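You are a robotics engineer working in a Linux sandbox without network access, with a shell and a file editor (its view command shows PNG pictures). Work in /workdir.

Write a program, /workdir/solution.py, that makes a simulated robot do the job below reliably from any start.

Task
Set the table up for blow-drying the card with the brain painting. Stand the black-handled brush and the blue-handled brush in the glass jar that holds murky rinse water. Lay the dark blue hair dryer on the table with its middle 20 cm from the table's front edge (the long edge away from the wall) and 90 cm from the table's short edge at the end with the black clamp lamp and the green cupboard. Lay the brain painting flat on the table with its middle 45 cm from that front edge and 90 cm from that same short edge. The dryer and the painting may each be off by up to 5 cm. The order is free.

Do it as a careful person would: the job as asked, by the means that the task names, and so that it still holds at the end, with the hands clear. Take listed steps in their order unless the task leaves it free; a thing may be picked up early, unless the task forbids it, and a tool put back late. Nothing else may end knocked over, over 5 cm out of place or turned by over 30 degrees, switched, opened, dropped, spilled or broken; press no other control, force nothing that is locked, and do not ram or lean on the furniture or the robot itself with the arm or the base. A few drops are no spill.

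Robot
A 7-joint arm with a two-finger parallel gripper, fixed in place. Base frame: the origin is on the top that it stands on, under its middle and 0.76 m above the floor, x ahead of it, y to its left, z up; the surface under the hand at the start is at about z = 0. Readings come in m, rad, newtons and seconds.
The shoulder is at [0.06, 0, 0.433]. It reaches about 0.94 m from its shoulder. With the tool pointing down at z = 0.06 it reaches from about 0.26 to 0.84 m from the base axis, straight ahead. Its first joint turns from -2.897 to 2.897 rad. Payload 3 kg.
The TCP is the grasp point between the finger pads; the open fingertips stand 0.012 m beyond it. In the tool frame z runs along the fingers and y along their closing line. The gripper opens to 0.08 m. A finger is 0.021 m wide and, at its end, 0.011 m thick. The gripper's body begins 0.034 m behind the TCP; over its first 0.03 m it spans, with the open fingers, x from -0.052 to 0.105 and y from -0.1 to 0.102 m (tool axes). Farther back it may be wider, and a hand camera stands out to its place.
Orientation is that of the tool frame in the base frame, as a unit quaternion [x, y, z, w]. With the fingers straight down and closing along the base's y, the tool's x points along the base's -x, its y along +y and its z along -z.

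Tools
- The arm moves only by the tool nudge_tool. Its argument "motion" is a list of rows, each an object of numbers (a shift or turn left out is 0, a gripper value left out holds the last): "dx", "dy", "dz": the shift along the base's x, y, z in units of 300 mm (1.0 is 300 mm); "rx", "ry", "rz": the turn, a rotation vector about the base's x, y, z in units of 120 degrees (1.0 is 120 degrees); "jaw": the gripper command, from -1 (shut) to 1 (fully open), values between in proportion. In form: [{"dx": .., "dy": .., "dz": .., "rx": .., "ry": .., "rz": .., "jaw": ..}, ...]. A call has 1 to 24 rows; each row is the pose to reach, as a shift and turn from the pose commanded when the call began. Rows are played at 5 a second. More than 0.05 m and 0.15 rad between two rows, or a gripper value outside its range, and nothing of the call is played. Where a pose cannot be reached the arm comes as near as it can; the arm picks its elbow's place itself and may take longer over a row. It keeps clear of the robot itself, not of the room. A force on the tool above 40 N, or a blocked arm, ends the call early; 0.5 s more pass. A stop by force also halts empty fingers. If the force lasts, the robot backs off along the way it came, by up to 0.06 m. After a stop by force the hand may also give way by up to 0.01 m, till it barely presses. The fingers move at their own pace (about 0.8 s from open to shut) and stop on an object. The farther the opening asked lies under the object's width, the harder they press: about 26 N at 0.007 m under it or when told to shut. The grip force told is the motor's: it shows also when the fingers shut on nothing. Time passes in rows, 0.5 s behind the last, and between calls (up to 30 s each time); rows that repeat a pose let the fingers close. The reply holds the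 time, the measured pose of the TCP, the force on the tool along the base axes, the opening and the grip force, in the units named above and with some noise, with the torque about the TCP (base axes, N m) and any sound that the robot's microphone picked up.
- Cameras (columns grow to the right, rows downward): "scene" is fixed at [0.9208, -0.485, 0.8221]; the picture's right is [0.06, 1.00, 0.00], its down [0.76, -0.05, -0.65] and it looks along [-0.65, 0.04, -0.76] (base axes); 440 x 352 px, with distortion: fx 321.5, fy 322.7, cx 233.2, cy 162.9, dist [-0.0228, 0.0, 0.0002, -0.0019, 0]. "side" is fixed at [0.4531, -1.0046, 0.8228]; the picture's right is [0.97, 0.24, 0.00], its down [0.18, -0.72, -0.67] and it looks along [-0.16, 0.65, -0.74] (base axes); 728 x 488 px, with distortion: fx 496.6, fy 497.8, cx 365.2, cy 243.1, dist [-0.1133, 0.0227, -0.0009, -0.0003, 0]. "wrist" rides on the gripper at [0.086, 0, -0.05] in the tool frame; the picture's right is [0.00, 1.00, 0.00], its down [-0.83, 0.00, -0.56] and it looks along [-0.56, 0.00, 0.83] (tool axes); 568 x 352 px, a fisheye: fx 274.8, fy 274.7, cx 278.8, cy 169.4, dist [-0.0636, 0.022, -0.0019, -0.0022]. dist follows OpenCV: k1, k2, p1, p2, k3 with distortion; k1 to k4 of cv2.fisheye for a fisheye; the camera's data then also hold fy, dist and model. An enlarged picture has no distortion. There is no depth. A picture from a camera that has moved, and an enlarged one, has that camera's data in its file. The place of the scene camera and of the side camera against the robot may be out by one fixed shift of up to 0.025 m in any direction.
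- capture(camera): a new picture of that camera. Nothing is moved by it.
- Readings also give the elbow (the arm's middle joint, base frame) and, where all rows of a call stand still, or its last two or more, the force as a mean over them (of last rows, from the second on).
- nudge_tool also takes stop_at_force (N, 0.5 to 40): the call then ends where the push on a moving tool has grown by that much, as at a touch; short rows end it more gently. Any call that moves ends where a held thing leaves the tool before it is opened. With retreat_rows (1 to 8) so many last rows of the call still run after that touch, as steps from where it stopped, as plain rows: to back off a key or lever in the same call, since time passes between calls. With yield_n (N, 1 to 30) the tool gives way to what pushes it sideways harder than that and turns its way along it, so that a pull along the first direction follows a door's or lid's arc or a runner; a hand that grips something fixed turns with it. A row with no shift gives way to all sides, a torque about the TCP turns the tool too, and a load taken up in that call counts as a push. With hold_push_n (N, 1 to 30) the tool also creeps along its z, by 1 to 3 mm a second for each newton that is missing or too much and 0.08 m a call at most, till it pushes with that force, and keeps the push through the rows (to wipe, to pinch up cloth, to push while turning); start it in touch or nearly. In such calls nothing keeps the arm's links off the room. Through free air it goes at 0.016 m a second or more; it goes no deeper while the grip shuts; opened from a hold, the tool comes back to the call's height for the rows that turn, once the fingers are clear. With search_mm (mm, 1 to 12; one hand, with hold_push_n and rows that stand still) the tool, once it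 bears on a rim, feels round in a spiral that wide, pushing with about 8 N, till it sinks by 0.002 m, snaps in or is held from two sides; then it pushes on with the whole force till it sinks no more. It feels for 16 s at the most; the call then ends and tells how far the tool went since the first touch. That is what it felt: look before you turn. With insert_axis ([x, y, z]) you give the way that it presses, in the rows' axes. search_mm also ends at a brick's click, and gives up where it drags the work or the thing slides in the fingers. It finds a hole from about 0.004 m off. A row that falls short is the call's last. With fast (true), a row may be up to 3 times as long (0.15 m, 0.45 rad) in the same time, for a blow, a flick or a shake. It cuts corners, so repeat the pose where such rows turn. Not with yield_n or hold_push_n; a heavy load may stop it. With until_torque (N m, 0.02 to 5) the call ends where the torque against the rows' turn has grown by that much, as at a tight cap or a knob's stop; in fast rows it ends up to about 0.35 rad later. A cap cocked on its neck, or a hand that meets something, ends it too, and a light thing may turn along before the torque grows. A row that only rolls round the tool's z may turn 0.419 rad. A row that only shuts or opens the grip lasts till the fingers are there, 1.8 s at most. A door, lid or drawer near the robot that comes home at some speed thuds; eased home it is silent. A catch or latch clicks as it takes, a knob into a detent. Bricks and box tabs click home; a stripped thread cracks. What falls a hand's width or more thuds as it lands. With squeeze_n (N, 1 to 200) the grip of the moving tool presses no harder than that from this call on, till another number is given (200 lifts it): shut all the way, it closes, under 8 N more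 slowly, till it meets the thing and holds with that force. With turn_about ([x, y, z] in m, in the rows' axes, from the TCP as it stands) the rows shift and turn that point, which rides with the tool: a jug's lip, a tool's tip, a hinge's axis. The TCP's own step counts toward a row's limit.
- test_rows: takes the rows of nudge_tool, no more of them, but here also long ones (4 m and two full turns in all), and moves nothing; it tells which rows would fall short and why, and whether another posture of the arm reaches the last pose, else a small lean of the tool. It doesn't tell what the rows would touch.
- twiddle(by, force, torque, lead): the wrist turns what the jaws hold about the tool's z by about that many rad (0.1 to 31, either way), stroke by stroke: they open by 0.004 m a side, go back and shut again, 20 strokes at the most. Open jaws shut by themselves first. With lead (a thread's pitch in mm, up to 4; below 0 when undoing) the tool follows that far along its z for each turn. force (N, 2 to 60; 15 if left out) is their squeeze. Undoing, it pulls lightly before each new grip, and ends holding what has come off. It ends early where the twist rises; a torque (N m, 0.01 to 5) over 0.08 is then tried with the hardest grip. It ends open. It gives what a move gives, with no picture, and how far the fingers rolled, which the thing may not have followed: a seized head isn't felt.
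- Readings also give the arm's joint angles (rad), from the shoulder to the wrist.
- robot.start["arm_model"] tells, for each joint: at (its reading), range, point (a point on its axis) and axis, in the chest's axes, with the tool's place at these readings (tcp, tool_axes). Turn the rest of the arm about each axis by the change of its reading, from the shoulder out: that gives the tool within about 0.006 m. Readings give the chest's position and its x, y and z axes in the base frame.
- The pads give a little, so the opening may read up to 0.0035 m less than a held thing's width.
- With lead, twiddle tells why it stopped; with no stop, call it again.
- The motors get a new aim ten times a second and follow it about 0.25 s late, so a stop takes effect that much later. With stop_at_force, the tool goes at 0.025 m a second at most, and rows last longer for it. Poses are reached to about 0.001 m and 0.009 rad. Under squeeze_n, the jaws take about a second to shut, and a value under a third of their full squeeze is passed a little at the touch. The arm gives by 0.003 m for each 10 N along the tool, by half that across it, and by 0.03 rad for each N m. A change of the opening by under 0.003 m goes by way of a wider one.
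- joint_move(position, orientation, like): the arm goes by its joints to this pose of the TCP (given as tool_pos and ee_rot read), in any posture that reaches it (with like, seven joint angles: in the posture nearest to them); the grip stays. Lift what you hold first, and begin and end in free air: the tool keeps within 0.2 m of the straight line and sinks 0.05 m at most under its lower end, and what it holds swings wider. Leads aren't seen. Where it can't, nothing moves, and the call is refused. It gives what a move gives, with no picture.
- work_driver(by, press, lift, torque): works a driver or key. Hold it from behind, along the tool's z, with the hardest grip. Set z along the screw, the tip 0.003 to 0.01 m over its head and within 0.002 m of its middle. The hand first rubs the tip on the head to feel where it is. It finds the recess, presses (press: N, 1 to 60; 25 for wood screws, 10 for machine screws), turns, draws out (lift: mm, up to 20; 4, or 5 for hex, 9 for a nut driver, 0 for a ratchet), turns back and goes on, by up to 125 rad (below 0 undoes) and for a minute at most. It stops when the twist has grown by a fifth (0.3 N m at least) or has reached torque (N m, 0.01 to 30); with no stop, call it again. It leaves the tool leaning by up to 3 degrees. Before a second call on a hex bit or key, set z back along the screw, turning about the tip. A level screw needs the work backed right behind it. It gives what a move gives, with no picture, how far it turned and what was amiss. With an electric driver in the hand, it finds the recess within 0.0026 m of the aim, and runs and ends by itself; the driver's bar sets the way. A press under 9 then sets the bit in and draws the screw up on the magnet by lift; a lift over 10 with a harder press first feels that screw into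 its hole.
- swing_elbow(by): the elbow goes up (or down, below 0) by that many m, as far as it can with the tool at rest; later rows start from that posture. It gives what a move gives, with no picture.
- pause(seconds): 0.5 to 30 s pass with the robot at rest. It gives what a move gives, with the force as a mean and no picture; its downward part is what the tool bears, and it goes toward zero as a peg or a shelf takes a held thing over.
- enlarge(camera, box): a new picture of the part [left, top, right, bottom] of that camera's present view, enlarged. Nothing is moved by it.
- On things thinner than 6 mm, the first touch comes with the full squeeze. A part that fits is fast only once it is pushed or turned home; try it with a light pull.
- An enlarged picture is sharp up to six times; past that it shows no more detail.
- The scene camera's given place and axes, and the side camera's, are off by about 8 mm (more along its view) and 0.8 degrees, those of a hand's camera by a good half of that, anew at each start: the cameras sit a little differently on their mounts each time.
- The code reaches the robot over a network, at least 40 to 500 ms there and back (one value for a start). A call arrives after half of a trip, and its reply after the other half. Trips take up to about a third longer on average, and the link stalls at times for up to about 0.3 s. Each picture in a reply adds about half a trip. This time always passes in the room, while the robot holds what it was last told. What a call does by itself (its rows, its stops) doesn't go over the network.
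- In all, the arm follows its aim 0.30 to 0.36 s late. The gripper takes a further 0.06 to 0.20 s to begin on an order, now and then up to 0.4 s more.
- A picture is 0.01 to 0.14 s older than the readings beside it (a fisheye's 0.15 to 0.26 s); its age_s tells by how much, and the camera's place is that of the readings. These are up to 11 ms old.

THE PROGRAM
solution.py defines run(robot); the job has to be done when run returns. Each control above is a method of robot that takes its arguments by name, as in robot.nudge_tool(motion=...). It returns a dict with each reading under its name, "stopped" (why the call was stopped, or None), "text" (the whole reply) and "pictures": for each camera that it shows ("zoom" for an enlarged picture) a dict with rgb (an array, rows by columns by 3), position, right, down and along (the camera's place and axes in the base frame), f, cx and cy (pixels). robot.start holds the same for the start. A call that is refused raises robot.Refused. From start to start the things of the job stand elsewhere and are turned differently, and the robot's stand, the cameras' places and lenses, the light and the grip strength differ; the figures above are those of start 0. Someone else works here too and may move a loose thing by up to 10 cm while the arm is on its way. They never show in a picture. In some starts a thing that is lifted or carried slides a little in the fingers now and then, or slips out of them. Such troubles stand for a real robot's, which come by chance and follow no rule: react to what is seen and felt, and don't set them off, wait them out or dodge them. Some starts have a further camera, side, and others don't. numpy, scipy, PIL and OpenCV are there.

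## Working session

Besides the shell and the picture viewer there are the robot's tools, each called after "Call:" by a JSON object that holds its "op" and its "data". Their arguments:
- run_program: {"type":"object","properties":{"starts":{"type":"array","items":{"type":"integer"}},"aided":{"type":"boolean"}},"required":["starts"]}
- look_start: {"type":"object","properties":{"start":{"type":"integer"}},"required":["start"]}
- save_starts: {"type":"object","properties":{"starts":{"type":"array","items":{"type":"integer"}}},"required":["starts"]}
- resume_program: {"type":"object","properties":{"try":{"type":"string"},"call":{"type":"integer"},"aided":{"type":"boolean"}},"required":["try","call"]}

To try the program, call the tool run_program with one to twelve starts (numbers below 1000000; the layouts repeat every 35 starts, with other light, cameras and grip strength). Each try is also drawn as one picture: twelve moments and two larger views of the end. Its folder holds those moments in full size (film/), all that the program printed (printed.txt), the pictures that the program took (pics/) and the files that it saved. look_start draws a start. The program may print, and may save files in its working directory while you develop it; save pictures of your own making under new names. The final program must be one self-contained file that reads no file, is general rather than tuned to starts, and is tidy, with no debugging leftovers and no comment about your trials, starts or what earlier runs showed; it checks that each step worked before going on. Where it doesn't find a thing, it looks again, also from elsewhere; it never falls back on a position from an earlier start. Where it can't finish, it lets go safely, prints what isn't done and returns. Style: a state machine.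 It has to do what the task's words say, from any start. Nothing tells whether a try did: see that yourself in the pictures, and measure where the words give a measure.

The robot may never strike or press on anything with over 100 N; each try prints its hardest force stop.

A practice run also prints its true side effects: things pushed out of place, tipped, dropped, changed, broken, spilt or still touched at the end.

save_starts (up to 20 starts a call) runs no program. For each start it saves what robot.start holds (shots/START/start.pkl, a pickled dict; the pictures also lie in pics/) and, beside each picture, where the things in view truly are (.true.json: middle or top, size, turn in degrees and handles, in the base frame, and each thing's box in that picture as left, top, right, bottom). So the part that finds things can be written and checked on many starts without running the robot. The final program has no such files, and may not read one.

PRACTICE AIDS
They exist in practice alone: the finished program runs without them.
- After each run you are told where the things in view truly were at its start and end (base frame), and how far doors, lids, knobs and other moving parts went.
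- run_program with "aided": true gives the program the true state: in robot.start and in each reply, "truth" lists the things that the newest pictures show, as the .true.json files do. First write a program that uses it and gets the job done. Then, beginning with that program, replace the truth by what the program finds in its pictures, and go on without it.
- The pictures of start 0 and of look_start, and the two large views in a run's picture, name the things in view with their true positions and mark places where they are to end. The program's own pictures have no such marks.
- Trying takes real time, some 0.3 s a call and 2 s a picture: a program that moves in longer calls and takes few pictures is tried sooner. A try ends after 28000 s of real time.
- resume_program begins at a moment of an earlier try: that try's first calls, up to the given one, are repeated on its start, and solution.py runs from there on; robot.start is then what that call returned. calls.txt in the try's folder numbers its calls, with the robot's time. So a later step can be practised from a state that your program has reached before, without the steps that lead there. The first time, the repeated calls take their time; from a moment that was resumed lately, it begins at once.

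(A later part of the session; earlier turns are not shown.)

```bash
cd /workdir; md5sum solution.py tmp/sol_v16.py; wc -l solution.py; ls; ls -d */073* 2>/dev/null | head -20
```

```text
421d81bbe94ce6106e2c009f9b8203e6  solution.py
421d81bbe94ce6106e2c009f9b8203e6  tmp/sol_v16.py
1637 solution.py
dev
dump.py
pics
runs
shots
solution.py
start0
tmp
runs/073_start549
runs/073_start550
runs/073_start551
runs/073_start552
runs/073_start553
runs/073_start554
runs/073_start555
runs/073_start556
runs/073_start557
runs/073_start558
runs/073_start559
runs/073_start574
```

```bash
cd /workdir; cat dev/seq.sh; grep -n "^def \|^class \|    def " dev/job.py
```

```text
#!/bin/bash
awk '{printf "%s%s", ($4=="nudge_tool"?"N":($4=="joint_move"?"j":($4=="capture"?"c":($4=="enlarge"?"e":($4=="pause"?".":"?"))))), (NR%100==0?"  ("$1" "$2")\n":"")}' ../runs/$1/calls.txt; echo
24:class Failure(Exception):
28:def combinations(*ranges):
32:def tool(yaw, tilt=0.0, flip=0.0, roll=0.0):
38:def spheres(start, end, radius, count):
43:def placed(shape, position, rotation):
49:def as_seen(shape, sighting):
53:def gap(shapes, obstacles):
60:def hand_gap(positions, rotations, boxes, obstacles):
67:def hand_height(positions, rotations, boxes):
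72:def finger_boxes(opening):
77:def hand_boxes(opening):
81:def pinching(spots, rotations, opening):
88:def looking_over(positions, rotations):
93:class Kinematics:
96:    def __init__(self, start):
107:    def forward(self, joints):
117:    def solve(self, positions, rotations, joints, steps=30):
130:    def seeds(self, positions, rotations, swing):
138:    def strain(self, joints):
143:    def limbs(self, joints):
153:class Arm:
156:    def __init__(self, robot):
160:    def read(self, reply):
168:    def play(self, position, rotation, step, **options):
181:    def move(self, position, rotation=None, step=0.03, **options):
186:    def feel(self, position, force, slack, step=0.012):
194:    def touch_down(self, position):
200:    def swing(self, position, rotation, joints):
207:    def grip(self, opening):
213:    def settle(self):
219:class Eyes:
222:    def __init__(self, robot, arm):
226:    def shoot(self, zoom=False):
237:    def develop(self, shot):
242:    def wrist(self, zoom=False):
245:    def overview(self):
248:    def scene(self, centre, radius):
263:class Table:
268:    def point(self, local):
271:    def local(self, points):
282:def brush_shape(brush, radius):
286:def dryer_shape(side):
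292:class Scene:
295:    def __init__(self):
300:    def note_cord(self, points):
306:    def fixtures(self):
314:    def jar_spheres(self):
320:    def standing_spheres(self):
323:    def dryer_spheres(self):
326:    def lying_spheres(self, brushes, radius):
329:    def flat_spheres(self, but=None):
334:    def touches_cord(self, brush):
339:    def obstacles(self, with_dryer=True):
343:    def dryer_is_placed(self, tolerance):
349:    def card_is_placed(self, tolerance):
352:    def remaining(self, tolerance):
361:class Path:
370:class Hold:
377:    def tip(self):
380:    def spheres(self):
383:    def sweep(self):
388:class Planner:
391:    def __init__(self, kinematics, arm, scene):
396:    def clearance(self, joints, opening, obstacles):
402:    def can_pinch(self, spots, rotation):
409:    def free_end(self, goal):
416:    def best_path(self, choices, costs, positions, rotations, opening, obstacles, margin=0.008):
444:    def carrying_room(self, hold, positions, rotations, obstacles):
452:    def route(self, goal, hold):
480:    def viewpoint(self, spot, distance, yaws, slant):
488:    def snagging(self, positions, rotations, opening):
493:    def brush_grasp(self, brush, with_dryer=True):
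507:    def brush_draws(self, brush, ways):
527:    def brush_fetch(self, brush):
542:    def brush_rake(self, brush):
557:    def table_path(self, costs, lookouts, starts, shifts, rotations, opening):
564:    def insertion(self, hold, jar, camera):
586:    def dryer_grasps(self, stations, tilts, most_back):
600:    def dryer_carries(self, hindered, turning):
636:    def dryer_drags(self):
646:    def dryer_move(self, hindered, turning):
653:    def dryer_path(self, grasp_costs, grasps, grasp_rotations, carry_costs, places, turns):
665:    def card_slide(self):
673:    def card_path(self, costs, rotations, offsets, opening):
680:class State(Enum):
704:class Job:
707:    def __init__(self, robot):
718:    def travel(self, path):
728:    def rise(self, height):
733:    def face(self, spot, distance=0.37, yaws=CIRCLE, slant=0.0):
740:    def look_for(self, find, near):
746:    def hover(self, known, find, symmetry=1, rough=False):
751:        def turn(seen):
754:        def unmoved(seen, slack=0.01):
775:    def inspect_jar(self):
787:    def find_lying(self, views, brush):
801:    def head_for_table(self):
819:    def find_table(self):
851:    def survey(self):
873:    def choose(self):
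908:    def fetch_brush(self):
930:    def grasp_brush(self):
947:    def watch(self, spot):
951:    def bring_brush_over(self, spot):
963:    def moved_jar(self, view):
969:    def hold_in(self, view):
985:    def aim_brush(self):
1001:    def show_brush(self):
1009:    def has_missed_jar(self):
1016:    def stand_brush(self):
1032:    def grasp_dryer(self):
1045:    def lay_dryer(self):
1054:    def set_dryer_down(self):
1059:    def slide_card(self):
1074:    def let_go(self):
1093:    def recover(self):
1099:    def step(self, state):
1109:def run(robot):
```

```bash
cd /workdir; sed -n 1,460p dev/job.py
```

```text
from sight import *
# BEGIN
DOWN = np.diag([-1.0, 1.0, -1.0])
CAMERA = np.array([0.086, 0.0, -0.05])
CAMERA_TILT = np.radians(30)
PINCH = np.array([0.0, 0.0, 0.009])
OPEN, RAKE_OPENING, BRUSH_OPENING, FETCH_OPENING = 0.08, 0.04, 0.026, 0.016
LIMB_RADIUS, EASY_REACH, STRAIGHTEST_ELBOW = 0.07, 0.78, 0.6
FOREARM = ((0.0, 0.0), (0.0, 0.06), (0.07, 0.06), (0.13, 0.04), (0.19, 0.015), (0.25, 0.0), (0.31, 0.0), (0.37, 0.0))
HAND = np.array([[(-0.02, -0.103, -0.075), (0.02, 0.103, -0.034)],
                 [(-0.028, -0.1, -0.12), (0.028, 0.1, -0.075)],
                 [(-0.043, -0.08, -0.11), (0.043, 0.08, -0.06)],
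                 [(-0.054, -0.03, -0.083), (-0.02, 0.03, -0.047)],
                 [(0.02, -0.014, -0.085), (0.112, 0.014, -0.051)],
                 [(-0.045, -0.045, -0.23), (0.045, 0.045, -0.12)]])
FINGER = np.array([[(-0.0105, 0.0, -0.015), (0.0105, 0.013, 0.012)],
                   [(-0.0105, 0.0, -0.034), (0.0105, 0.026, -0.015)]])
PLATE = np.array([(-0.19, -0.11, 0.07), (0.125, -0.11, 0.07), (0.125, 0.195, 0.07), (-0.19, 0.195, 0.07)])
COLUMN = np.array([(0.06, 0.0, z, 0.09) for z in np.linspace(0.14, 0.45, 6)])
MAST = np.array([(-0.17, 0.175, z, 0.025) for z in np.linspace(0.12, 0.92, 17)])
NOTHING = np.zeros((0, 4))


class Failure(Exception):
    """A step did not work out."""


def combinations(*ranges):
    return np.array(list(itertools.product(*ranges)), float).T


def tool(yaw, tilt=0.0, flip=0.0, roll=0.0):
    """Tool rotations with the fingers tilted from straight down towards the yaw; the camera trails unless flipped."""
    yaw, tilt, flip, roll = np.broadcast_arrays(yaw, tilt, flip, roll)
    return Rotation.from_euler("ZXY", np.stack([yaw, roll, -tilt], -1)).as_matrix() @ about_z(np.pi * flip) @ DOWN


def spheres(start, end, radius, count):
    """A row of spheres (x, y, z, radius), the form in which all obstacles are kept."""
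    return np.column_stack([np.linspace(start, end, count), np.broadcast_to(radius, count)])


def placed(shape, position, rotation):
    """A shape of spheres at a pose, or at each of an array of poses."""
    centres = position[..., None, :] + shape[:, :3] @ np.swapaxes(rotation, -1, -2)
    return np.concatenate([centres, np.broadcast_to(shape[:, 3:], (*centres.shape[:-1], 1))], -1)


def as_seen(shape, sighting):
    return placed(shape, sighting.place, about_z(sighting.yaw))


def gap(shapes, obstacles):
    """The least distance of each shape from the obstacles."""
    flat = shapes.reshape(-1, 4)
    distances = (cdist(flat[:, :3], obstacles[:, :3]) - obstacles[:, 3]).min(1, initial=1.0) - flat[:, 3]
    return distances.reshape(shapes.shape[:-1]).min(-1, initial=1.0)


def hand_gap(positions, rotations, boxes, obstacles):
    """The least distance of the hand's boxes from the obstacles, at each pose."""
    local = (obstacles[..., :3] - positions[..., None, :]) @ rotations
    distances = [np.linalg.norm(local - local.clip(low, high), axis=-1) for low, high in boxes]
    return (np.min(distances, 0) - obstacles[..., 3]).min(-1, initial=1.0)


def hand_height(positions, rotations, boxes):
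    """The height of the lowest corner of the hand's boxes, at each pose."""
    return positions[:, 2] + (boxes * rotations[:, None, None, 2]).min(2).sum(2).min(1)


def finger_boxes(opening):
    finger = FINGER + [0.0, opening / 2, 0.0]
    return np.concatenate([finger, np.sort(finger * [1, -1, 1], 1)])


def hand_boxes(opening):
    return np.concatenate([HAND, finger_boxes(opening)])


def pinching(spots, rotations, opening):
    """Tool positions with the fingertips on the table, on either side of a brush that lies at the spot."""
    corners = combinations((-0.008, 0.008), (-opening / 2 - 0.008, opening / 2 + 0.008), [0.013])
    height = -(rotations[..., 2, :] @ corners).min(-1, keepdims=True)
    return spots * FLAT + 0.004 * UP + (height - 0.004) / rotations[..., 2, 2:] * rotations[..., 2]


def looking_over(positions, rotations):
    """Tool positions from which the wrist camera sees the whole of a brush that is to be pinched."""
    return positions + 0.13 * UP + 0.05 * rotations[..., 0] * FLAT


class Kinematics:
    """The arm's model, for arrays of postures."""

    def __init__(self, start):
        model = start["arm_model"]
        chest, frame = np.array(start["chest position"]), np.array(start["chest axes"])
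        self.zero = np.array(model["at"])
        self.low, self.high = np.array(model["range"]).T
        self.low[3] = STRAIGHTEST_ELBOW
        self.pivots = chest + model["point"] @ frame
        self.axes = unit(model["axis"] @ frame)
        self.tcp = chest + model["tcp"] @ frame
        self.tool = Rotation.from_matrix((model["tool_axes"] @ frame).T).as_matrix()

    def forward(self, joints):
        rotation, shift = np.tile(np.eye(3), (len(joints), 1, 1)), np.zeros((len(joints), 3))
        pivots, axes = [], []
        for pivot, axis, angle in zip(self.pivots, self.axes, (joints - self.zero).T):
            pivots.append(rotation @ pivot + shift)
            axes.append(rotation @ axis)
            rotation = rotation @ Rotation.from_rotvec(angle[:, None] * axis).as_matrix()
            shift = pivots[-1] - rotation @ pivot
        return rotation @ self.tcp + shift, rotation @ self.tool, np.stack(pivots, 1), np.stack(axes, 1)

    def solve(self, positions, rotations, joints, steps=30):
        """Postures near the given ones that reach the poses, and whether they do."""
        low, high = self.low + 0.06, self.high - 0.06
        for _ in range(steps):
            at, facing, pivots, axes = self.forward(joints)
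            error = np.hstack([positions - at, 0.3 * Rotation.from_matrix(rotations @ facing.mT).as_rotvec()])
            jacobian = np.concatenate([np.cross(axes, at[:, None] - pivots), 0.3 * axes], 2)
            for _ in range(2):
                step = (jacobian @ np.linalg.solve(jacobian.mT @ jacobian + 3e-4 * np.eye(6), error[..., None]))[..., 0]
                jacobian = jacobian * ~((joints <= low) & (step < 0) | (joints >= high) & (step > 0))[..., None]
            joints = np.clip(joints + step / np.maximum(np.abs(step).max(1, keepdims=True) / 0.4, 1), low, high)
        return joints, np.linalg.norm(error, axis=1) < 0.002

    def seeds(self, positions, rotations, swing):
        """Elbow-up postures that face the poses, with the elbow swung aside."""
        azimuth = np.arctan2(*(positions - self.pivots[0]).T[1::-1])
        yaw = np.arctan2(-rotations[:, 0, 1], rotations[:, 1, 1])
        middle = (self.low[6] + self.high[6]) / 2
        return np.column_stack(np.broadcast_arrays(
            azimuth - 0.8 * swing, 0.4, swing, 1.8, 0.0, 0.8, middle + wrap(azimuth - yaw - middle)))

    def strain(self, joints):
        """A cost for being near a joint's limit, leaning back or swung aside."""
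        room = np.minimum(joints - self.low, self.high - joints)
        return 3 * (0.3 - room).clip(0).sum(1) + 3 * (-0.8 - joints[:, 1]).clip(0) + 0.3 * np.abs(joints[:, 2])

    def limbs(self, joints):
        """Spheres along the arm: the wide elbow, the forearm with its bulge on one side, and the wrist."""
        at, facing, pivots, axes = self.forward(joints)
        centres = np.stack([pivots[:, 2] - 0.06 * axes[:, 2],
                            *(pivots[:, 3] + side * axes[:, 3] for side in (-0.045, 0.045)),
                            *(pivots[:, 5] - back * axes[:, 4] + side * axes[:, 5] for back, side in FOREARM),
                            *(at - back * facing[:, :, 2] for back in (0.1, 0.17, 0.23))], 1)
        return np.concatenate([centres, np.full((*centres.shape[:2], 1), LIMB_RADIUS)], -1)


class Arm:
    """The robot's motions, with its latest readings."""

    def __init__(self, robot):
        self.robot = robot
        self.read(robot.start)

    def read(self, reply):
        self.position = np.array(reply["tool_pos"])
        self.rotation = Rotation.from_quat(reply["ee_rot"]).as_matrix()
        self.joints = np.array(reply["joint angles"])
        self.opening = reply["opening"]
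        self.at_rest = False
        return reply.get("stopped")

    def play(self, position, rotation, step, **options):
        """Move along a straight line; the reason if the motion was stopped."""
        shift, turn = position - self.position, Rotation.from_matrix(rotation @ self.rotation.T).as_rotvec()
        count = int(max(np.linalg.norm(shift) / step, np.linalg.norm(turn) / (4 * step))) + 1
        row = np.concatenate([shift / 0.3, turn / np.radians(120)]) / count
        for done in range(0, count, 22):
            rows = np.minimum(np.arange(1, min(count - done, 22) + 3), min(count - done, 22))[:, None] * row
            motion = [dict(zip(("dx", "dy", "dz", "rx", "ry", "rz"), values)) for values in rows.tolist()]
            stopped = self.read(self.robot.nudge_tool(motion=motion, **options))
            if stopped:
                return stopped
        return None

    def move(self, position, rotation=None, step=0.03, **options):
        stopped = self.play(position, self.rotation if rotation is None else rotation, step, **options)
        if stopped or np.linalg.norm(position - self.position) > 0.015:
            raise Failure(f"a motion ended early ({stopped or 'out of reach'})")

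    def feel(self, position, force, slack, step=0.012):
        """Move gently till the position or a touch; a touch that comes early is felt for a second time."""
        for _ in range(2):
            self.play(position, self.rotation, step, stop_at_force=force)
            if np.linalg.norm(position - self.position) < slack:
                return
        raise Failure("the hand has stopped short of its aim")

    def touch_down(self, position):
        """Set the fingertips on the table, which they should meet at the position."""
        if self.position[2] > position[2] + 0.015:
            self.feel(position + 0.012 * UP, 4, 0.004)
        self.feel(position - 0.003 * UP, 3, 0.0055, step=0.001)

    def swing(self, position, rotation, joints):
        stopped = self.read(self.robot.joint_move(
            position=position.tolist(), orientation=Rotation.from_matrix(rotation).as_quat().tolist(),
            like=joints.tolist()))
        if stopped:
            raise Failure(f"a motion ended early ({stopped})")

    def grip(self, opening):
        """Set the opening, a second time if a stop has halted the fingers."""
        for _ in range(2):
            if not self.read(self.robot.nudge_tool(motion=[{"jaw": 2 * opening / OPEN - 1}] * 3)):
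                return

    def settle(self):
        if not self.at_rest:
            self.read(self.robot.pause(seconds=0.5))
        self.at_rest = True


class Eyes:
    """The wrist and scene cameras, corrected by their errors of pose once these are known."""

    def __init__(self, robot, arm):
        self.robot, self.arm = robot, arm
        self.wrist_error = self.scene_error = np.zeros(6)

    def shoot(self, zoom=False):
        """A wrist picture with the hand's state."""
        self.arm.settle()
        if zoom:
            lens = self.robot.start["pictures"]["wrist"]
            box = np.tile([lens["cx"], lens["cy"]], 2) + lens["f"] * np.array([-0.55, -0.55, 0.55, 0.45])
            picture = self.robot.enlarge(camera="wrist", box=box.astype(int).tolist())["pictures"]["zoom"]
        else:
            picture = self.robot.capture(camera="wrist")["pictures"]["wrist"]
        return picture, self.arm.position, self.arm.rotation, self.arm.opening

    def develop(self, shot):
        view = View(shot[0], self.wrist_error)
        view.hide_own_hand(*shot[1:])
        return view

    def wrist(self, zoom=False):
        return self.develop(self.shoot(zoom))

    def overview(self):
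        return View(self.robot.start["pictures"]["scene"], self.scene_error)

    def scene(self, centre, radius):
        """The scene camera's enlarged view of a region, without the hand and its nearer finger."""
        self.arm.settle()
        whole = self.overview()
        pixel, half = whole.pixels(centre[None])[0], whole.lens["f"] * radius / np.linalg.norm(centre - whole.place)
        box = np.concatenate([pixel - half, pixel + half]).clip(0, np.tile(whole.rgb.shape[1::-1], 2))
        reply = self.robot.enlarge(camera="scene", box=box.astype(int).tolist())
        view = View(reply["pictures"]["zoom"], self.scene_error)
        side = np.sign((view.place - self.arm.position) @ self.arm.rotation[:, 1])
        for low, high in np.concatenate([HAND, (FINGER + [0.0, self.arm.opening / 2, 0.0]) * [1, side, 1]]):
            view.hide(self.arm.position + combinations(*zip(low, high)).T @ self.arm.rotation.T)
        return view


@dataclass
class Table:
    """Its frame runs from the corner at the lamp's end along the front edge (x) and towards the wall (y)."""
    corner: np.ndarray
    yaw: float

    def point(self, local):
        return self.corner + local @ about_z(self.yaw).T

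    def local(self, points):
        return (points - self.corner) @ about_z(self.yaw)


DRYER_GOAL, CARD_GOAL = np.array([0.90, 0.20, 0.0]), np.array([0.90, 0.45, 0.0])
DRYER_MIDDLE = np.array([0.0, -0.065, 0.0])
DRYER_GRIP = np.array([-0.033, 0.0, BARREL_HEIGHT])
WALL_SIDE = ((0.85, 0.1), (0.85, 0.27), (0.81, 0.44), (0.745, 0.62), (0.745, 0.75))
LAMP_HEAD = ((0.43, 0.675, 0.42), (0.55, 0.675, 0.42))


def brush_shape(brush, radius):
    return spheres((brush.butt, 0.0, 0.004), (brush.tip, 0.0, 0.004), radius, 32)


def dryer_shape(side):
    x = np.linspace(-0.1, 0.085, 14)
    barrel = spheres((x[0], 0, 0), (x[-1], 0, 0), np.interp(x, BARREL_X, BARREL_RADIUS) + 0.001, len(x))
    return np.vstack([barrel, spheres(*DRYER_HANDLE, 0.02, 7)]) * [1, side, 1, 1] + [0, 0, BARREL_HEIGHT, 0]


class Scene:
    """What has been seen of the table and the things on it; None or absent where a thing has not been found."""

    def __init__(self):
        self.table = self.jar = self.dryer = self.card = None
        self.lying, self.standing = {}, {}
        self.cord = self.snags = NOTHING

    def note_cord(self, points):
        """Keep the lying brushes out of the cord; the snags also hold what is seen close beside them."""
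        points = np.pad(points, ((0, 0), (0, 1)))
        apart = gap(points[:, None], self.lying_spheres(self.lying, 0.0))
        self.cord, self.snags = points[apart > 0.012], points[apart > 0.007]

    def fixtures(self):
        """The robot's plate, column and mast, and the lamps and things along the wall."""
        rows = [COLUMN, MAST, *(spheres(a, b, 0.03, 12) for a, b in zip(PLATE, np.roll(PLATE, 1, 0)))]
        if self.table:
            rows += [spheres(*self.table.point([(0.2, *row), (1.4, *row)]), 0.1, 16) for row in WALL_SIDE]
            rows.append(spheres(*self.table.point(LAMP_HEAD), 0.075, 5))
        return np.vstack(rows)

    def jar_spheres(self):
        if not self.jar:
            return NOTHING
        rim = np.column_stack([JAR_MOUTH * heading(CIRCLE) + (JAR_HEIGHT - 0.005) * UP, np.full(len(CIRCLE), 0.005)])
        return np.vstack([rim, spheres(0 * UP, 0.07 * UP, JAR_RADIUS, 6)]) + [*self.jar.place, 0]

    def standing_spheres(self):
        return np.vstack([NOTHING, *(spheres(*ends, 0.005, 20) for ends in self.standing.values())])

    def dryer_spheres(self):
        return as_seen(dryer_shape(self.dryer.side), self.dryer) if self.dryer else NOTHING

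    def lying_spheres(self, brushes, radius):
        return np.vstack([NOTHING, *(as_seen(brush_shape(brush, radius), self.lying[brush]) for brush in brushes)])

    def flat_spheres(self, but=None):
        """The room around the card and the lying brushes."""
        card = [*self.card.place, 0.07] if self.card else NOTHING
        return np.vstack([card, self.lying_spheres(self.lying.keys() - {but}, 0.04)])

    def touches_cord(self, brush):
        """Whether the cord lies at the brush, or where the fingers would come down beside it."""
        fingers = as_seen(np.array([[brush.butt + 0.045, 0.0, 0.004, 0.03]]), self.lying[brush])
        return gap(np.vstack([self.lying_spheres([brush], 0.016), fingers]), self.cord) < 0

    def obstacles(self, with_dryer=True):
        return np.vstack([self.fixtures(), self.jar_spheres(), self.standing_spheres(),
                          self.dryer_spheres() if with_dryer else NOTHING])

    def dryer_is_placed(self, tolerance):
        if not self.dryer:
            return False
        middle = self.dryer.place + about_z(self.dryer.yaw) @ (self.dryer.side * DRYER_MIDDLE)
        return np.linalg.norm(self.table.local(middle) - DRYER_GOAL) < tolerance

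    def card_is_placed(self, tolerance):
        return bool(self.card) and np.linalg.norm(self.table.local(self.card.place) - CARD_GOAL) < tolerance

    def remaining(self, tolerance):
        """The parts of the job that are not seen to be done."""
        parts = {f"the {brush.name} does not stand in the jar": brush in self.standing for brush in BRUSHES}
        parts["the hair dryer is not at its place"] = self.dryer_is_placed(tolerance)
        parts["the brain painting is not at its place"] = self.card_is_placed(tolerance)
        return [part for part, done in parts.items() if not done]


@dataclass
class Path:
    """Tool poses to pass through, the posture for the first, and the parameters that they were made from."""
    positions: np.ndarray
    rotations: np.ndarray
    joints: np.ndarray
    choice: np.ndarray


@dataclass
class Hold:
    """A brush in the fingers: how far its tip is ahead of them, and in which direction of the tool's frame."""
    brush: Brush
    ahead: float
    direction: np.ndarray

    @property
    def tip(self):
        return PINCH + self.ahead * self.direction

    def spheres(self):
        return spheres(self.tip, self.tip - self.brush.length * self.direction, 0.005, 12)

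    def sweep(self):
        """The room that the brush can take up if it swings and slides in the fingers."""
        return np.array([[*PINCH, self.ahead + 0.02]])


class Planner:
    """Chooses the cheapest of many candidate motions that the arm can make without touching anything."""

    def __init__(self, kinematics, arm, scene):
        self.kinematics, self.arm, self.scene = kinematics, arm, scene
        self.random = np.random.default_rng(0)
        self.variety = 0.0

    def clearance(self, joints, opening, obstacles):
        positions, rotations, _, _ = self.kinematics.forward(joints)
        limbs = self.kinematics.limbs(joints)
        return np.min([hand_gap(positions, rotations, hand_boxes(opening), obstacles), gap(limbs, obstacles),
                       hand_height(positions, rotations, HAND) + 0.003, limbs[..., 2].min(1) - LIMB_RADIUS], 0)

    def can_pinch(self, spots, rotation):
        """Whether the arm could come to take a brush at each of the spots."""
        rotations = np.tile(rotation, (len(spots), 1, 1))
        positions = pinching(spots, rotations, BRUSH_OPENING)
        joints, reached = self.kinematics.solve(positions, rotations, self.kinematics.seeds(positions, rotations, 0.0))
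        return reached & (self.clearance(joints, BRUSH_OPENING, self.scene.obstacles()) > 0.015)

    def free_end(self, goal):
        """How far the hand can go straight towards a goal before the arm comes close to a fixture."""
        arm, positions = self.arm, np.linspace(self.arm.position, goal, 9)
        joints, _ = self.kinematics.solve(positions, np.tile(arm.rotation, (9, 1, 1)), np.tile(arm.joints, (9, 1)))
        room = self.clearance(joints, arm.opening, self.scene.fixtures())
        return positions[np.cumprod(room > min(room[0] - 0.003, 0.005)).sum() - 1]

    def best_path(self, choices, costs, positions, rotations, opening, obstacles, margin=0.008):
        """The positions and rotations are lists of waypoints, each with one entry per candidate."""
        positions, rotations = np.stack(positions, 1), np.stack(rotations, 1)
        costs = costs + self.variety * self.random.random(len(costs))
        order = np.argsort(costs)[:min(np.isfinite(costs).sum(), 2400)]
        best, lowest = None, np.inf
        for begin in range(0, len(order), 120):
            if costs[order[begin]] + 1 > lowest:
                break
            index, swing = combinations(order[begin:begin + 120], (0.0, -0.7, 0.7, -1.2, 1.2))
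            index = index.astype(int)
            seeds = self.kinematics.seeds(positions[index, 0], rotations[index, 0], swing)
            first = joints = self.kinematics.solve(positions[index, 0], rotations[index, 0], seeds)[0]
            strain = np.zeros(len(index))
            for k in range(positions.shape[1]):
                joints, reached = self.kinematics.solve(positions[index, k], rotations[index, k], joints, steps=8)
                free = reached & (self.clearance(joints, opening, obstacles) > margin)
                strain = np.maximum(strain, self.kinematics.strain(joints))
                index, first, joints, strain = index[free], first[free], joints[free], strain[free]
                if not len(index):
                    break
            else:
                total = costs[index] + strain + 0.15 * np.linalg.norm(first - self.arm.joints, axis=1)
                if total.min() < lowest:
                    lowest, pick = total.min(), index[total.argmin()]
                    best = Path(positions[pick], rotations[pick], first[total.argmin()], choices[:, pick])
        return best

    def carrying_room(self, hold, positions, rotations, obstacles):
        """The room around a brush on its way: it stays over the table, and no nearer to the jar than at the ends."""
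        brush = placed(hold.spheres(), positions, rotations)
        from_jar = gap(placed(hold.sweep(), positions, rotations), self.scene.jar_spheres())
        return np.min([gap(brush, obstacles), brush[..., 2].min(1) - 0.05,
                       self.scene.table.local(brush[..., :3].mean(1))[:, 1] + 0.02,
                       from_jar - min(from_jar[0], from_jar[-1], 0.04) + 0.04], 0)

    def route(self, goal, hold):
        """Postures from the present one to the goal, in a line that bulges away from obstacles if it has to."""
        line = np.linspace(self.arm.joints, goal, 17)
        positions, rotations, _, _ = self.kinematics.forward(line)
        bulge = np.sqrt(np.sin(np.linspace(0, np.pi, len(line))))[:, None]
        aside = (0, -0.08, 0.08, -0.16, 0.16)
        detours = combinations(aside, aside, (0, 0.06, 0.12, 0.2, -0.06)).T
        obstacles = self.scene.obstacles()
        best, widest = None, 0.005
```

```bash
cd /workdir; sed -n 460,800p dev/job.py
```

```text
        best, widest = None, 0.005
        for detour in sorted(detours, key=np.linalg.norm):
            joints = line
            if detour.any():
                joints, _ = self.kinematics.solve(positions + bulge * detour, rotations, line, steps=8)
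            at, facing, _, _ = self.kinematics.forward(joints)
            room = np.minimum(self.clearance(joints, self.arm.opening, obstacles),
                              hand_height(at, facing, hand_boxes(OPEN)) - 0.06)
            if hold:
                room = np.minimum(room, self.carrying_room(hold, at, facing, obstacles))
            if room[1:-1].min() > widest:
                widest = room[1:-1].min()
                stride = int(np.clip(14 / (np.abs(goal - line[0]).max() + 0.01), 2, 4 if detour.any() else 16))
                best = joints[stride:-1:stride]
            if best is not None and widest > min(0.04, room[0], room[-1]) - 0.005:
                break
        if best is None:
            raise Failure("there is no free way for the arm")
        return best

    def viewpoint(self, spot, distance, yaws, slant):
        """A pose from which the wrist camera looks at the spot, about that far off the vertical."""
        yaw, off = choices = combinations(yaws, np.radians([0, -15, 15, -30, 30]))
        sight = heading(yaw) * np.sin(slant + off)[:, None] - UP * np.cos(slant + off)[:, None]
        rotations = tool(yaw, slant + off - CAMERA_TILT)
        positions = spot - distance * sight - rotations @ CAMERA
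        return self.best_path(choices, 4 * np.abs(off), [positions], [rotations], OPEN, self.scene.obstacles(), 0.04)

    def snagging(self, positions, rotations, opening):
        """A cost that grows with how much of the dryer's cord lies under the fingers or next to them."""
        gaps = hand_gap(positions[:, None], rotations[:, None], finger_boxes(opening), self.scene.snags[:, None])
        return 2 * np.sqrt(ramp(gaps, 0.006, 0.0).sum(1))

    def brush_grasp(self, brush, with_dryer=True):
        """A pen grip near the butt, so that the bristles can reach the bottom of the jar."""
        seen = self.scene.lying[brush]
        flip, tilt, skew, reach = choices = combinations(
            (0, 1), np.radians([10, 18, 0]), np.radians([0, -15, 15]), (0.036, 0.045, 0.056, 0.07))
        rotations = tool(seen.yaw + skew, tilt, flip)
        spots = seen.place + (brush.butt + reach)[:, None] * heading(seen.yaw)
        grasps = pinching(spots, rotations, BRUSH_OPENING)
        costs = (6 * np.abs(tilt - np.radians(8)) + 4 * np.abs(skew) + 40 * np.abs(reach - 0.25 * brush.length)
                 + self.snagging(grasps, rotations, BRUSH_OPENING))
        positions = [looking_over(grasps, rotations), *(grasps + rise * UP for rise in (0.13, 0.08, 0.04, 0.0))]
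        obstacles = self.scene.obstacles(with_dryer)
        return self.best_path(choices, costs, positions, [rotations] * 5, BRUSH_OPENING, obstacles)

    def brush_draws(self, brush, ways):
        """The best shifts of a lying brush to where it can be grasped, clear of the cord, and their costs."""
        scene, seen = self.scene, self.scene.lying[brush]
        way, distance = combinations(ways, (0.05, 0.09, 0.13, 0.17))
        shifts = distance[:, None] * heading(seen.yaw + way)
        swept = placed(brush_shape(brush, 0.01), seen.place + np.linspace(0, shifts, 6, axis=1), about_z(seen.yaw))
        room = gap(swept, np.vstack([scene.obstacles(), scene.flat_spheres(but=brush)]))
        slack = gap(swept, scene.cord)
        across = scene.table.local(swept[..., :3])[..., 1]
        from_edge = across.min(2)
        free = ((room[:, 1:].min(1) > np.minimum(0.0, room[:, 0])) & (slack[:, -1] > 0.01)
                & (from_edge[:, -1] > np.minimum(0.03, from_edge[:, 0] - 0.005)) & (across[:, -1].max(1) < 0.55))
        grips = seen.place + (brush.butt + 0.045) * heading(seen.yaw) + shifts
        free &= self.can_pinch(grips, tool(seen.yaw)) | self.can_pinch(grips, tool(seen.yaw, flip=1))
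        reach = np.linalg.norm(swept[:, -1, 0, :3] - self.kinematics.pivots[0], axis=1)
        costs = (6 * distance + 30 * (reach - 0.84).clip(0) + ramp(slack[:, -1], 0.03, 0.01)
                 + 3 * ramp(slack[:, 1:], 0.005, 0.0).mean(1) * np.abs(np.sin(way)) + ramp(from_edge[:, -1], 0.03, 0.0))
        best = np.flatnonzero(free)[np.argsort(costs[free])[:10]]
        return costs[best], shifts[best]

    def brush_fetch(self, brush):
        """Pinch the brush and draw it along the table: by the thick of its handle, unless the cord may lie on that."""
        seen = self.scene.lying[brush]
        draw_costs, draws = self.brush_draws(brush, CIRCLE[::2])
        if not len(draws):
            return None
        draw, flip, tilt, along = combinations(range(len(draws)), (0, 1), np.radians([0, -10, 10, -20, 20, -35, 35]),
                                               (0.04, 0.03, *np.arange(0.0, brush.butt + 0.015, -0.016)))
        rotations = tool(seen.yaw, tilt, flip)
        grasps = pinching(seen.place + along[:, None] * heading(seen.yaw), rotations, FETCH_OPENING)
        costs = (draw_costs[draw.astype(int)] + 2 * np.abs(tilt) + 15 * np.abs(along)
                 + 1.5 * (along < FERRULE[0]) * self.scene.touches_cord(brush))
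        return self.table_path(costs, looking_over(grasps, rotations), grasps, draws[draw.astype(int)], rotations,
                               FETCH_OPENING)

    def brush_rake(self, brush):
        """Set the leaning fingertips down beyond a brush that lies across the edge of the reach, and draw it in."""
        seen = self.scene.lying[brush]
        draw_costs, draws = self.brush_draws(brush, np.radians([70, 90, 110, -70, -90, -110]))
        if not len(draws):
            return None
        draw, flip, tilt = combinations(range(len(draws)), (0, 1), np.radians([10, 15, 20, 25, 30, 35]))
        shifts = draws[draw.astype(int)]
        beyond = seen.yaw - np.copysign(np.pi / 2, shifts @ heading(seen.yaw + np.pi / 2))
        rotations = tool(beyond, tilt, flip)
        middle = seen.place + (brush.butt + brush.tip) / 2 * heading(seen.yaw)
        starts = pinching(middle + 0.014 * heading(beyond), rotations, RAKE_OPENING)
        costs = draw_costs[draw.astype(int)] + 3 * tilt + np.abs(unit(shifts) @ heading(seen.yaw))
        return self.table_path(costs, starts + 0.18 * UP, starts, shifts, rotations, RAKE_OPENING)

    def table_path(self, costs, lookouts, starts, shifts, rotations, opening):
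        """From a lookout down to the table, along it and up."""
        track = np.linspace(starts, starts + shifts, 4)
        return self.best_path(np.full((1, len(costs)), opening), costs + self.snagging(starts, rotations, opening),
                              [lookouts, starts + 0.13 * UP, *track, track[-1] + 0.13 * UP], [rotations] * 7,
                              max(opening, BRUSH_OPENING), self.scene.obstacles())

    def insertion(self, hold, jar, camera):
        """Down over the jar, into it and away, with the held brush side-on to the scene camera and in its sight."""
        scene = self.scene
        yaw, lean, aside, depth = choices = combinations(
            CIRCLE, np.radians([15, 5, 25]), (0.0, -0.013, 0.013), (0.018, 0.035, 0.05))
        rotations = tool(yaw, np.arcsin(hold.direction[2]) + lean - np.pi / 2, hold.direction[0] > 0)
        above = jar + aside[:, None] * heading(yaw + np.pi / 2) + 0.135 * UP - rotations @ hold.tip
        inside = above + 0.045 * np.tan(lean)[:, None] * heading(yaw) + (depth - 0.135)[:, None] * UP
        away = inside - 0.09 * rotations[:, :, 2]
        crowding = np.min([gap(placed(hold.spheres(), position, rotations), scene.standing_spheres())
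                           for position in np.linspace(above, inside, 6)], 0)
        sight = np.vstack([spheres(spot, spot + 0.3 * unit(camera - spot), 0.0, 12)
                           for spot in jar + np.outer((0.1, 0.16, 0.22), UP)])
        side_on = np.abs(heading(yaw + np.pi / 2) @ unit((camera - jar) * FLAT))
        others = [scene.table.point(DRYER_GOAL), *(seen.place for seen in (scene.dryer, *scene.lying.values()) if seen)]
        overhang = cdist(jar - 0.07 * heading(yaw), others).min(1)
        costs = (3 * np.abs(lean - np.radians(15)) + 20 * np.abs(aside) + 40 * depth + 2 * ramp(crowding, 0.004, -0.006)
                 + 3 * ramp(hand_gap(above, rotations, HAND, sight), 0.035, 0.0) + 2 * ramp(side_on, 0.75, 0.2)
                 + ramp(overhang, 0.25, 0.1))
        positions = [above + 0.05 * UP, above, (above + inside) / 2, inside, away, away + 0.05 * UP]
        return self.best_path(choices, costs, positions, [rotations] * 6, BRUSH_OPENING, scene.obstacles())

    def dryer_grasps(self, stations, tilts, most_back):
        """Grips on the barrel, as deep as the palm allows, if that is deep enough: costs, positions and rotations."""
        seen = self.scene.dryer
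        along, flip, tilt, roll = combinations(
            stations, (0, 1), np.radians(tilts), np.radians([0, -12, 12, -24, 24, -34, 34, -43, 43, -50, 50]))
        rotations = tool(seen.yaw, tilt, flip, roll)
        positions, back = seen.place + along[:, None] * heading(seen.yaw) + BARREL_HEIGHT * UP, 0.0
        for _ in range(2):
            overlap = np.maximum(0.001 - hand_gap(positions, rotations, HAND, self.scene.dryer_spheres()),
                                 (hand_height(positions, rotations, HAND) - 0.007) / rotations[:, 2, 2])
            positions, back = positions - overlap[:, None] * rotations[:, :, 2], back + overlap
        fit = (back < most_back) & (hand_height(positions, rotations, hand_boxes(OPEN)) > 0.003)
        return (3 * np.abs(roll) - tilt + 100 * (back - 0.007).clip(0))[fit], positions[fit], rotations[fit]

    def dryer_carries(self, hindered, turning):
        """Ways to carry the dryer to its goal, or else aside from the grasps it hinders: costs, and poses along each.

        Each goes up and in from the edge of the arm's reach, across and down. Turning points the handle, and with it
        the cord, away from the card's goal. Next to flat things the turn comes late, lest the cord sweep over them.
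        """
        scene, table, seen = self.scene, self.scene.table, self.scene.dryer
        shape = dryer_shape(seen.side)
        spots = [DRYER_GOAL]
        if hindered:
            spots += list(combinations(np.arange(0.6, 1.11, 0.07), np.arange(0.12, 0.45, 0.07), [0.0]).T)
        present = wrap(seen.yaw - table.yaw - seen.side * np.radians(81))
        spot, handle, lift = combinations(
            range(len(spots)), np.radians(np.arange(-180, 46, 15)) if turning else [present], (0.05, 0.13, 0.22))
        turn = handle - present
        end = table.point(np.array(spots)[spot.astype(int)]) - about_z(seen.yaw + turn) @ (seen.side * DRYER_MIDDLE)
        end = end + about_z(seen.yaw + turn) @ DRYER_GRIP * FLAT
        start = seen.place + about_z(seen.yaw) @ DRYER_GRIP * FLAT
        outward = start - self.kinematics.pivots[0] * FLAT
        drawn = start - np.clip(np.linalg.norm(outward) - EASY_REACH, 0.0, 0.06) * unit(outward)
        track = [np.tile(start, (len(end), 1)), *(np.linspace(drawn, end, 7) + lift[:, None] * UP), end]
        handle_end = scene.dryer_spheres()[-1:]
        lateness = 2 if gap(handle_end, scene.flat_spheres()) < 0.06 else 1
        turns = np.outer(turn, [0.0, *np.linspace(0, 1, 7) ** lateness, 1.0])
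        places = np.stack(track, 1) - about_z(seen.yaw + turns) @ DRYER_GRIP * FLAT
        bodies = placed(shape, places, about_z(seen.yaw + turns))
        across = table.local(bodies[:, -1, :, :3])[..., 1]
        room = gap(bodies, np.vstack([scene.jar_spheres(), scene.standing_spheres()]))
        free = room[:, 1:].min(1) > np.minimum(0.03, room[:, 0] - 0.005)
        free &= (across.min(1) > 0.05) & (across.max(1) < 0.5) & (gap(bodies[:, -1], scene.flat_spheres()) > 0)
        for grasp in hindered:
            free &= hand_gap(grasp.positions[-1], grasp.rotations[-1], hand_boxes(OPEN), bodies[:, -1]) > 0.04
        costs = (1.2 * (np.abs(handle) - 0.4).clip(0) + 0.3 * np.abs(turn) + 25 * lift + 4 * (spot > 0)
                 + 3 * np.linalg.norm(end - start, axis=1))
        return costs[free], places[free], turns[free]

    def dryer_drags(self):
        """Ways to draw a far dryer along the table into easy reach, in the same form as the carries."""
        seen = self.scene.dryer
        x, y, _ = seen.place + about_z(seen.yaw) @ DRYER_GRIP - self.kinematics.pivots[0]
        excess, off = np.hypot(x, y) - EASY_REACH, np.radians([0, -25, 25, -50, 50])
        places = np.linspace(seen.place, seen.place - (excess + 0.04) * heading(np.arctan2(y, x) + off), 9, axis=1)
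        room = gap(placed(dryer_shape(seen.side), places, about_z(seen.yaw)), self.scene.obstacles(with_dryer=False))
        free = (room.min(1) > np.minimum(0.02, room[:, 0] - 0.005)) & (excess > -0.02)
        return np.abs(off)[free], places[free], np.zeros(places.shape[:2])[free]

    def dryer_move(self, hindered, turning):
        """Carry the dryer with a deep grip on its waist; where the arm cannot, drag it nearer with a shallow one."""
        deep = self.dryer_grasps([DRYER_GRIP[0]], (15, 8, 0), 0.007)
        shallow = self.dryer_grasps((DRYER_GRIP[0], -0.015), (30, 15, 0, -10, -20), 0.024)
        return (self.dryer_path(*deep, *self.dryer_carries(hindered, turning))
                or self.dryer_path(*shallow, *self.dryer_drags()))

    def dryer_path(self, grasp_costs, grasps, grasp_rotations, carry_costs, places, turns):
        """Down to one of the grips, along one of the carries, and away."""
        if not len(grasp_costs) or not len(carry_costs):
            return None
        grasp, carry = choices = combinations(range(len(grasp_costs)), np.argsort(carry_costs)[:150]).astype(int)
        rotations = list((about_z(turns[carry]) @ grasp_rotations[grasp, None]).swapaxes(0, 1))
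        offsets = about_z(turns[carry]) @ (grasps[grasp] - self.scene.dryer.place)[:, None, :, None]
        positions = list((places[carry] + offsets[..., 0]).swapaxes(0, 1))
        hover, away = (positions[k] - 0.16 * rotations[k][:, :, 2] for k in (0, -1))
        return self.best_path(choices, grasp_costs[grasp] + carry_costs[carry], [hover, *positions, away],
                              [rotations[0], *rotations, rotations[-1]], OPEN, self.scene.obstacles(with_dryer=False))

    def card_slide(self):
        """Slide the card by two opposite corners; where the arm cannot, by any part of it, with a narrow hand."""
        corner, off = combinations(np.radians([45, 135, 225, 315]), np.radians([0, -12, 12]))
        yaw, tilt, flip, offset = combinations(CIRCLE, np.radians([0, 15, 25, 35]), (0, 1), (0.0, 0.03, -0.03))
        return (self.card_path(5 * np.abs(off), tool(self.scene.card.yaw + corner + off), 0.0, OPEN)
                or self.card_path(3 * tilt + 15 * np.abs(offset), tool(yaw, tilt, flip),
                                  offset[:, None] * heading(yaw), BRUSH_OPENING))

    def card_path(self, costs, rotations, offsets, opening):
        place = self.scene.card.place
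        starts = pinching(place + offsets, rotations, opening) + 0.001 * UP
        shift = self.scene.table.point(CARD_GOAL) - place
        return self.table_path(costs, starts + 0.14 * UP, starts, shift, rotations, opening)


class State(Enum):
    FIND_TABLE = auto()
    SURVEY = auto()
    CHOOSE = auto()
    FETCH_BRUSH = auto()
    GRASP_BRUSH = auto()
    AIM_BRUSH = auto()
    SHOW_BRUSH = auto()
    STAND_BRUSH = auto()
    GRASP_DRYER = auto()
    LAY_DRYER = auto()
    SLIDE_CARD = auto()
    RECOVER = auto()
    FINISH = auto()


TABLE_VIEWS = ((0.52, -0.14, 0), (0.52, -0.32, 90), (0.3, -0.4, -90), (0.1, -0.42, -135), (-0.05, -0.42, -90))
SURVEY_SPOTS = (((0.53, 0.15), (0.8, 0.12), (1.05, 0.2), (0.9, 0.46), (0.62, 0.45)),
                ((0.36, 0.12), (0.67, 0.2), (0.93, 0.12), (1.15, 0.4), (0.86, 0.34), (0.76, 0.56), (0.48, 0.4)))
CLEAR_HEIGHT = 0.26
TOLERANCE, LAST_TOLERANCE = 0.025, 0.045
MOST_FAILURES, MOST_CHOICES, MOST_AIMS, MOST_IDLE_SURVEYS = 20, 60, 6, 3


class Job:
    """One method for each state; each returns the next state or raises Failure."""

    def __init__(self, robot):
        self.robot = robot
        self.arm = Arm(robot)
        self.eyes = Eyes(robot, self.arm)
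        self.scene = Scene()
        self.planner = Planner(Kinematics(robot.start), self.arm, self.scene)
        self.direction = self.path = self.dip = self.brush = self.hold = None
        self.table_shots = []
        self.carrying_dryer = self.brush_shown = False
        self.failures = self.choices = self.aims = self.idle_surveys = self.dryer_lays = 0

    def travel(self, path):
        """Go through free air to the start of a path."""
        if path is None:
            raise Failure("the arm finds no pose for the next step")
        postures = self.planner.route(path.joints, self.hold)
        if len(postures):
            for position, rotation, joints in zip(*self.planner.kinematics.forward(postures)[:2], postures):
                self.arm.swing(position, rotation, joints)
        self.arm.swing(path.positions[0], path.rotations[0], path.joints)

    def rise(self, height):
        """Lift the hand to a height, or as near to it as the lamps allow."""
        if self.arm.position[2] < height:
            self.arm.move(self.planner.free_end(self.arm.position * FLAT + height * UP), step=0.018)

    def face(self, spot, distance=0.37, yaws=CIRCLE, slant=0.0):
        """Point the wrist camera at a spot; False if it cannot be."""
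        path = self.planner.viewpoint(spot, distance, yaws, slant)
        if path:
            self.travel(path)
        return bool(path)

    def look_for(self, find, near):
        """Look down on a place and find a thing around it."""
        if not self.face(near):
            return None
        return find([self.eyes.wrist(), self.eyes.wrist(zoom=True)], (near, 0.0, 0.28, 0.28))

    def hover(self, known, find, symmetry=1, rough=False):
        """Look at a thing from the start of its path and trim the path to it; False if it has been moved.

        The view of a large thing from there is rough: it only tells whether to look again from above.
        """
        def turn(seen):
            return wrap(symmetry * (seen.yaw - known.yaw)) / symmetry

        def unmoved(seen, slack=0.01):
            return seen and np.linalg.norm(seen.place - known.place) < slack and abs(turn(seen)) < 0.12

        self.travel(self.path)
        seen = find([self.eyes.wrist()], (known.place, 0.0, 0.24, 0.24))
        if rough and unmoved(seen, 0.02):
            seen = known
        if not unmoved(seen):
            seen = self.look_for(find, known.place)
            if not seen:
                raise Failure("a thing is no longer where it was seen")
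            if not unmoved(seen):
                known.place, known.yaw, known.side = seen.place, seen.yaw, seen.side
                return False
            self.travel(self.path)
        self.path.positions = seen.place + (self.path.positions - known.place) @ about_z(turn(seen)).T
        self.path.rotations = about_z(turn(seen)) @ self.path.rotations
        known.place, known.yaw = seen.place, seen.yaw
        self.idle_surveys = 0
        return True

    def inspect_jar(self):
        """Look at the jar from three sides to see which brushes stand in it."""
        scene, views, yaws = self.scene, [], CIRCLE
        while len(views) < 3 and self.face(scene.jar.place + 0.1 * UP, 0.3, yaws, np.radians(20)):
            views.append(self.eyes.wrist(zoom=True))
            yaws = yaws[np.abs(wrap(yaws - np.arctan2(*(scene.jar.place - views[-1].place)[1::-1]))) > np.radians(70)]
        if len(views) < 2:
            raise Failure("the jar cannot be looked at")
        scene.jar = find_jar(views, (scene.jar.place, 0.0, 0.16, 0.16)) or scene.jar
        found = {brush: find_standing(views, scene.jar.place, brush) for brush in BRUSHES if brush not in scene.lying}
        scene.standing = {brush: ends for brush, ends in found.items() if ends is not None}

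    def find_lying(self, views, brush):
        """Find a brush in front of the palette. A faint likeness, as of the cord, has to be confirmed from above."""
        table = self.scene.table
        for _ in range(3):
            seen = find_brush(views, (table.point([0.78, 0.3, 0]), table.yaw, 0.52, 0.33), brush)
            if not seen or seen.score > 0.6:
                return seen
            confirmed = self.look_for(partial(find_brush, brush=brush), seen.place)
            if confirmed:
                return confirmed
            for view in views:
                view.hide_spheres(as_seen(np.array([[np.mean(FERRULE), 0.0, 0.004, 0.02]]), seen))
        return None
```

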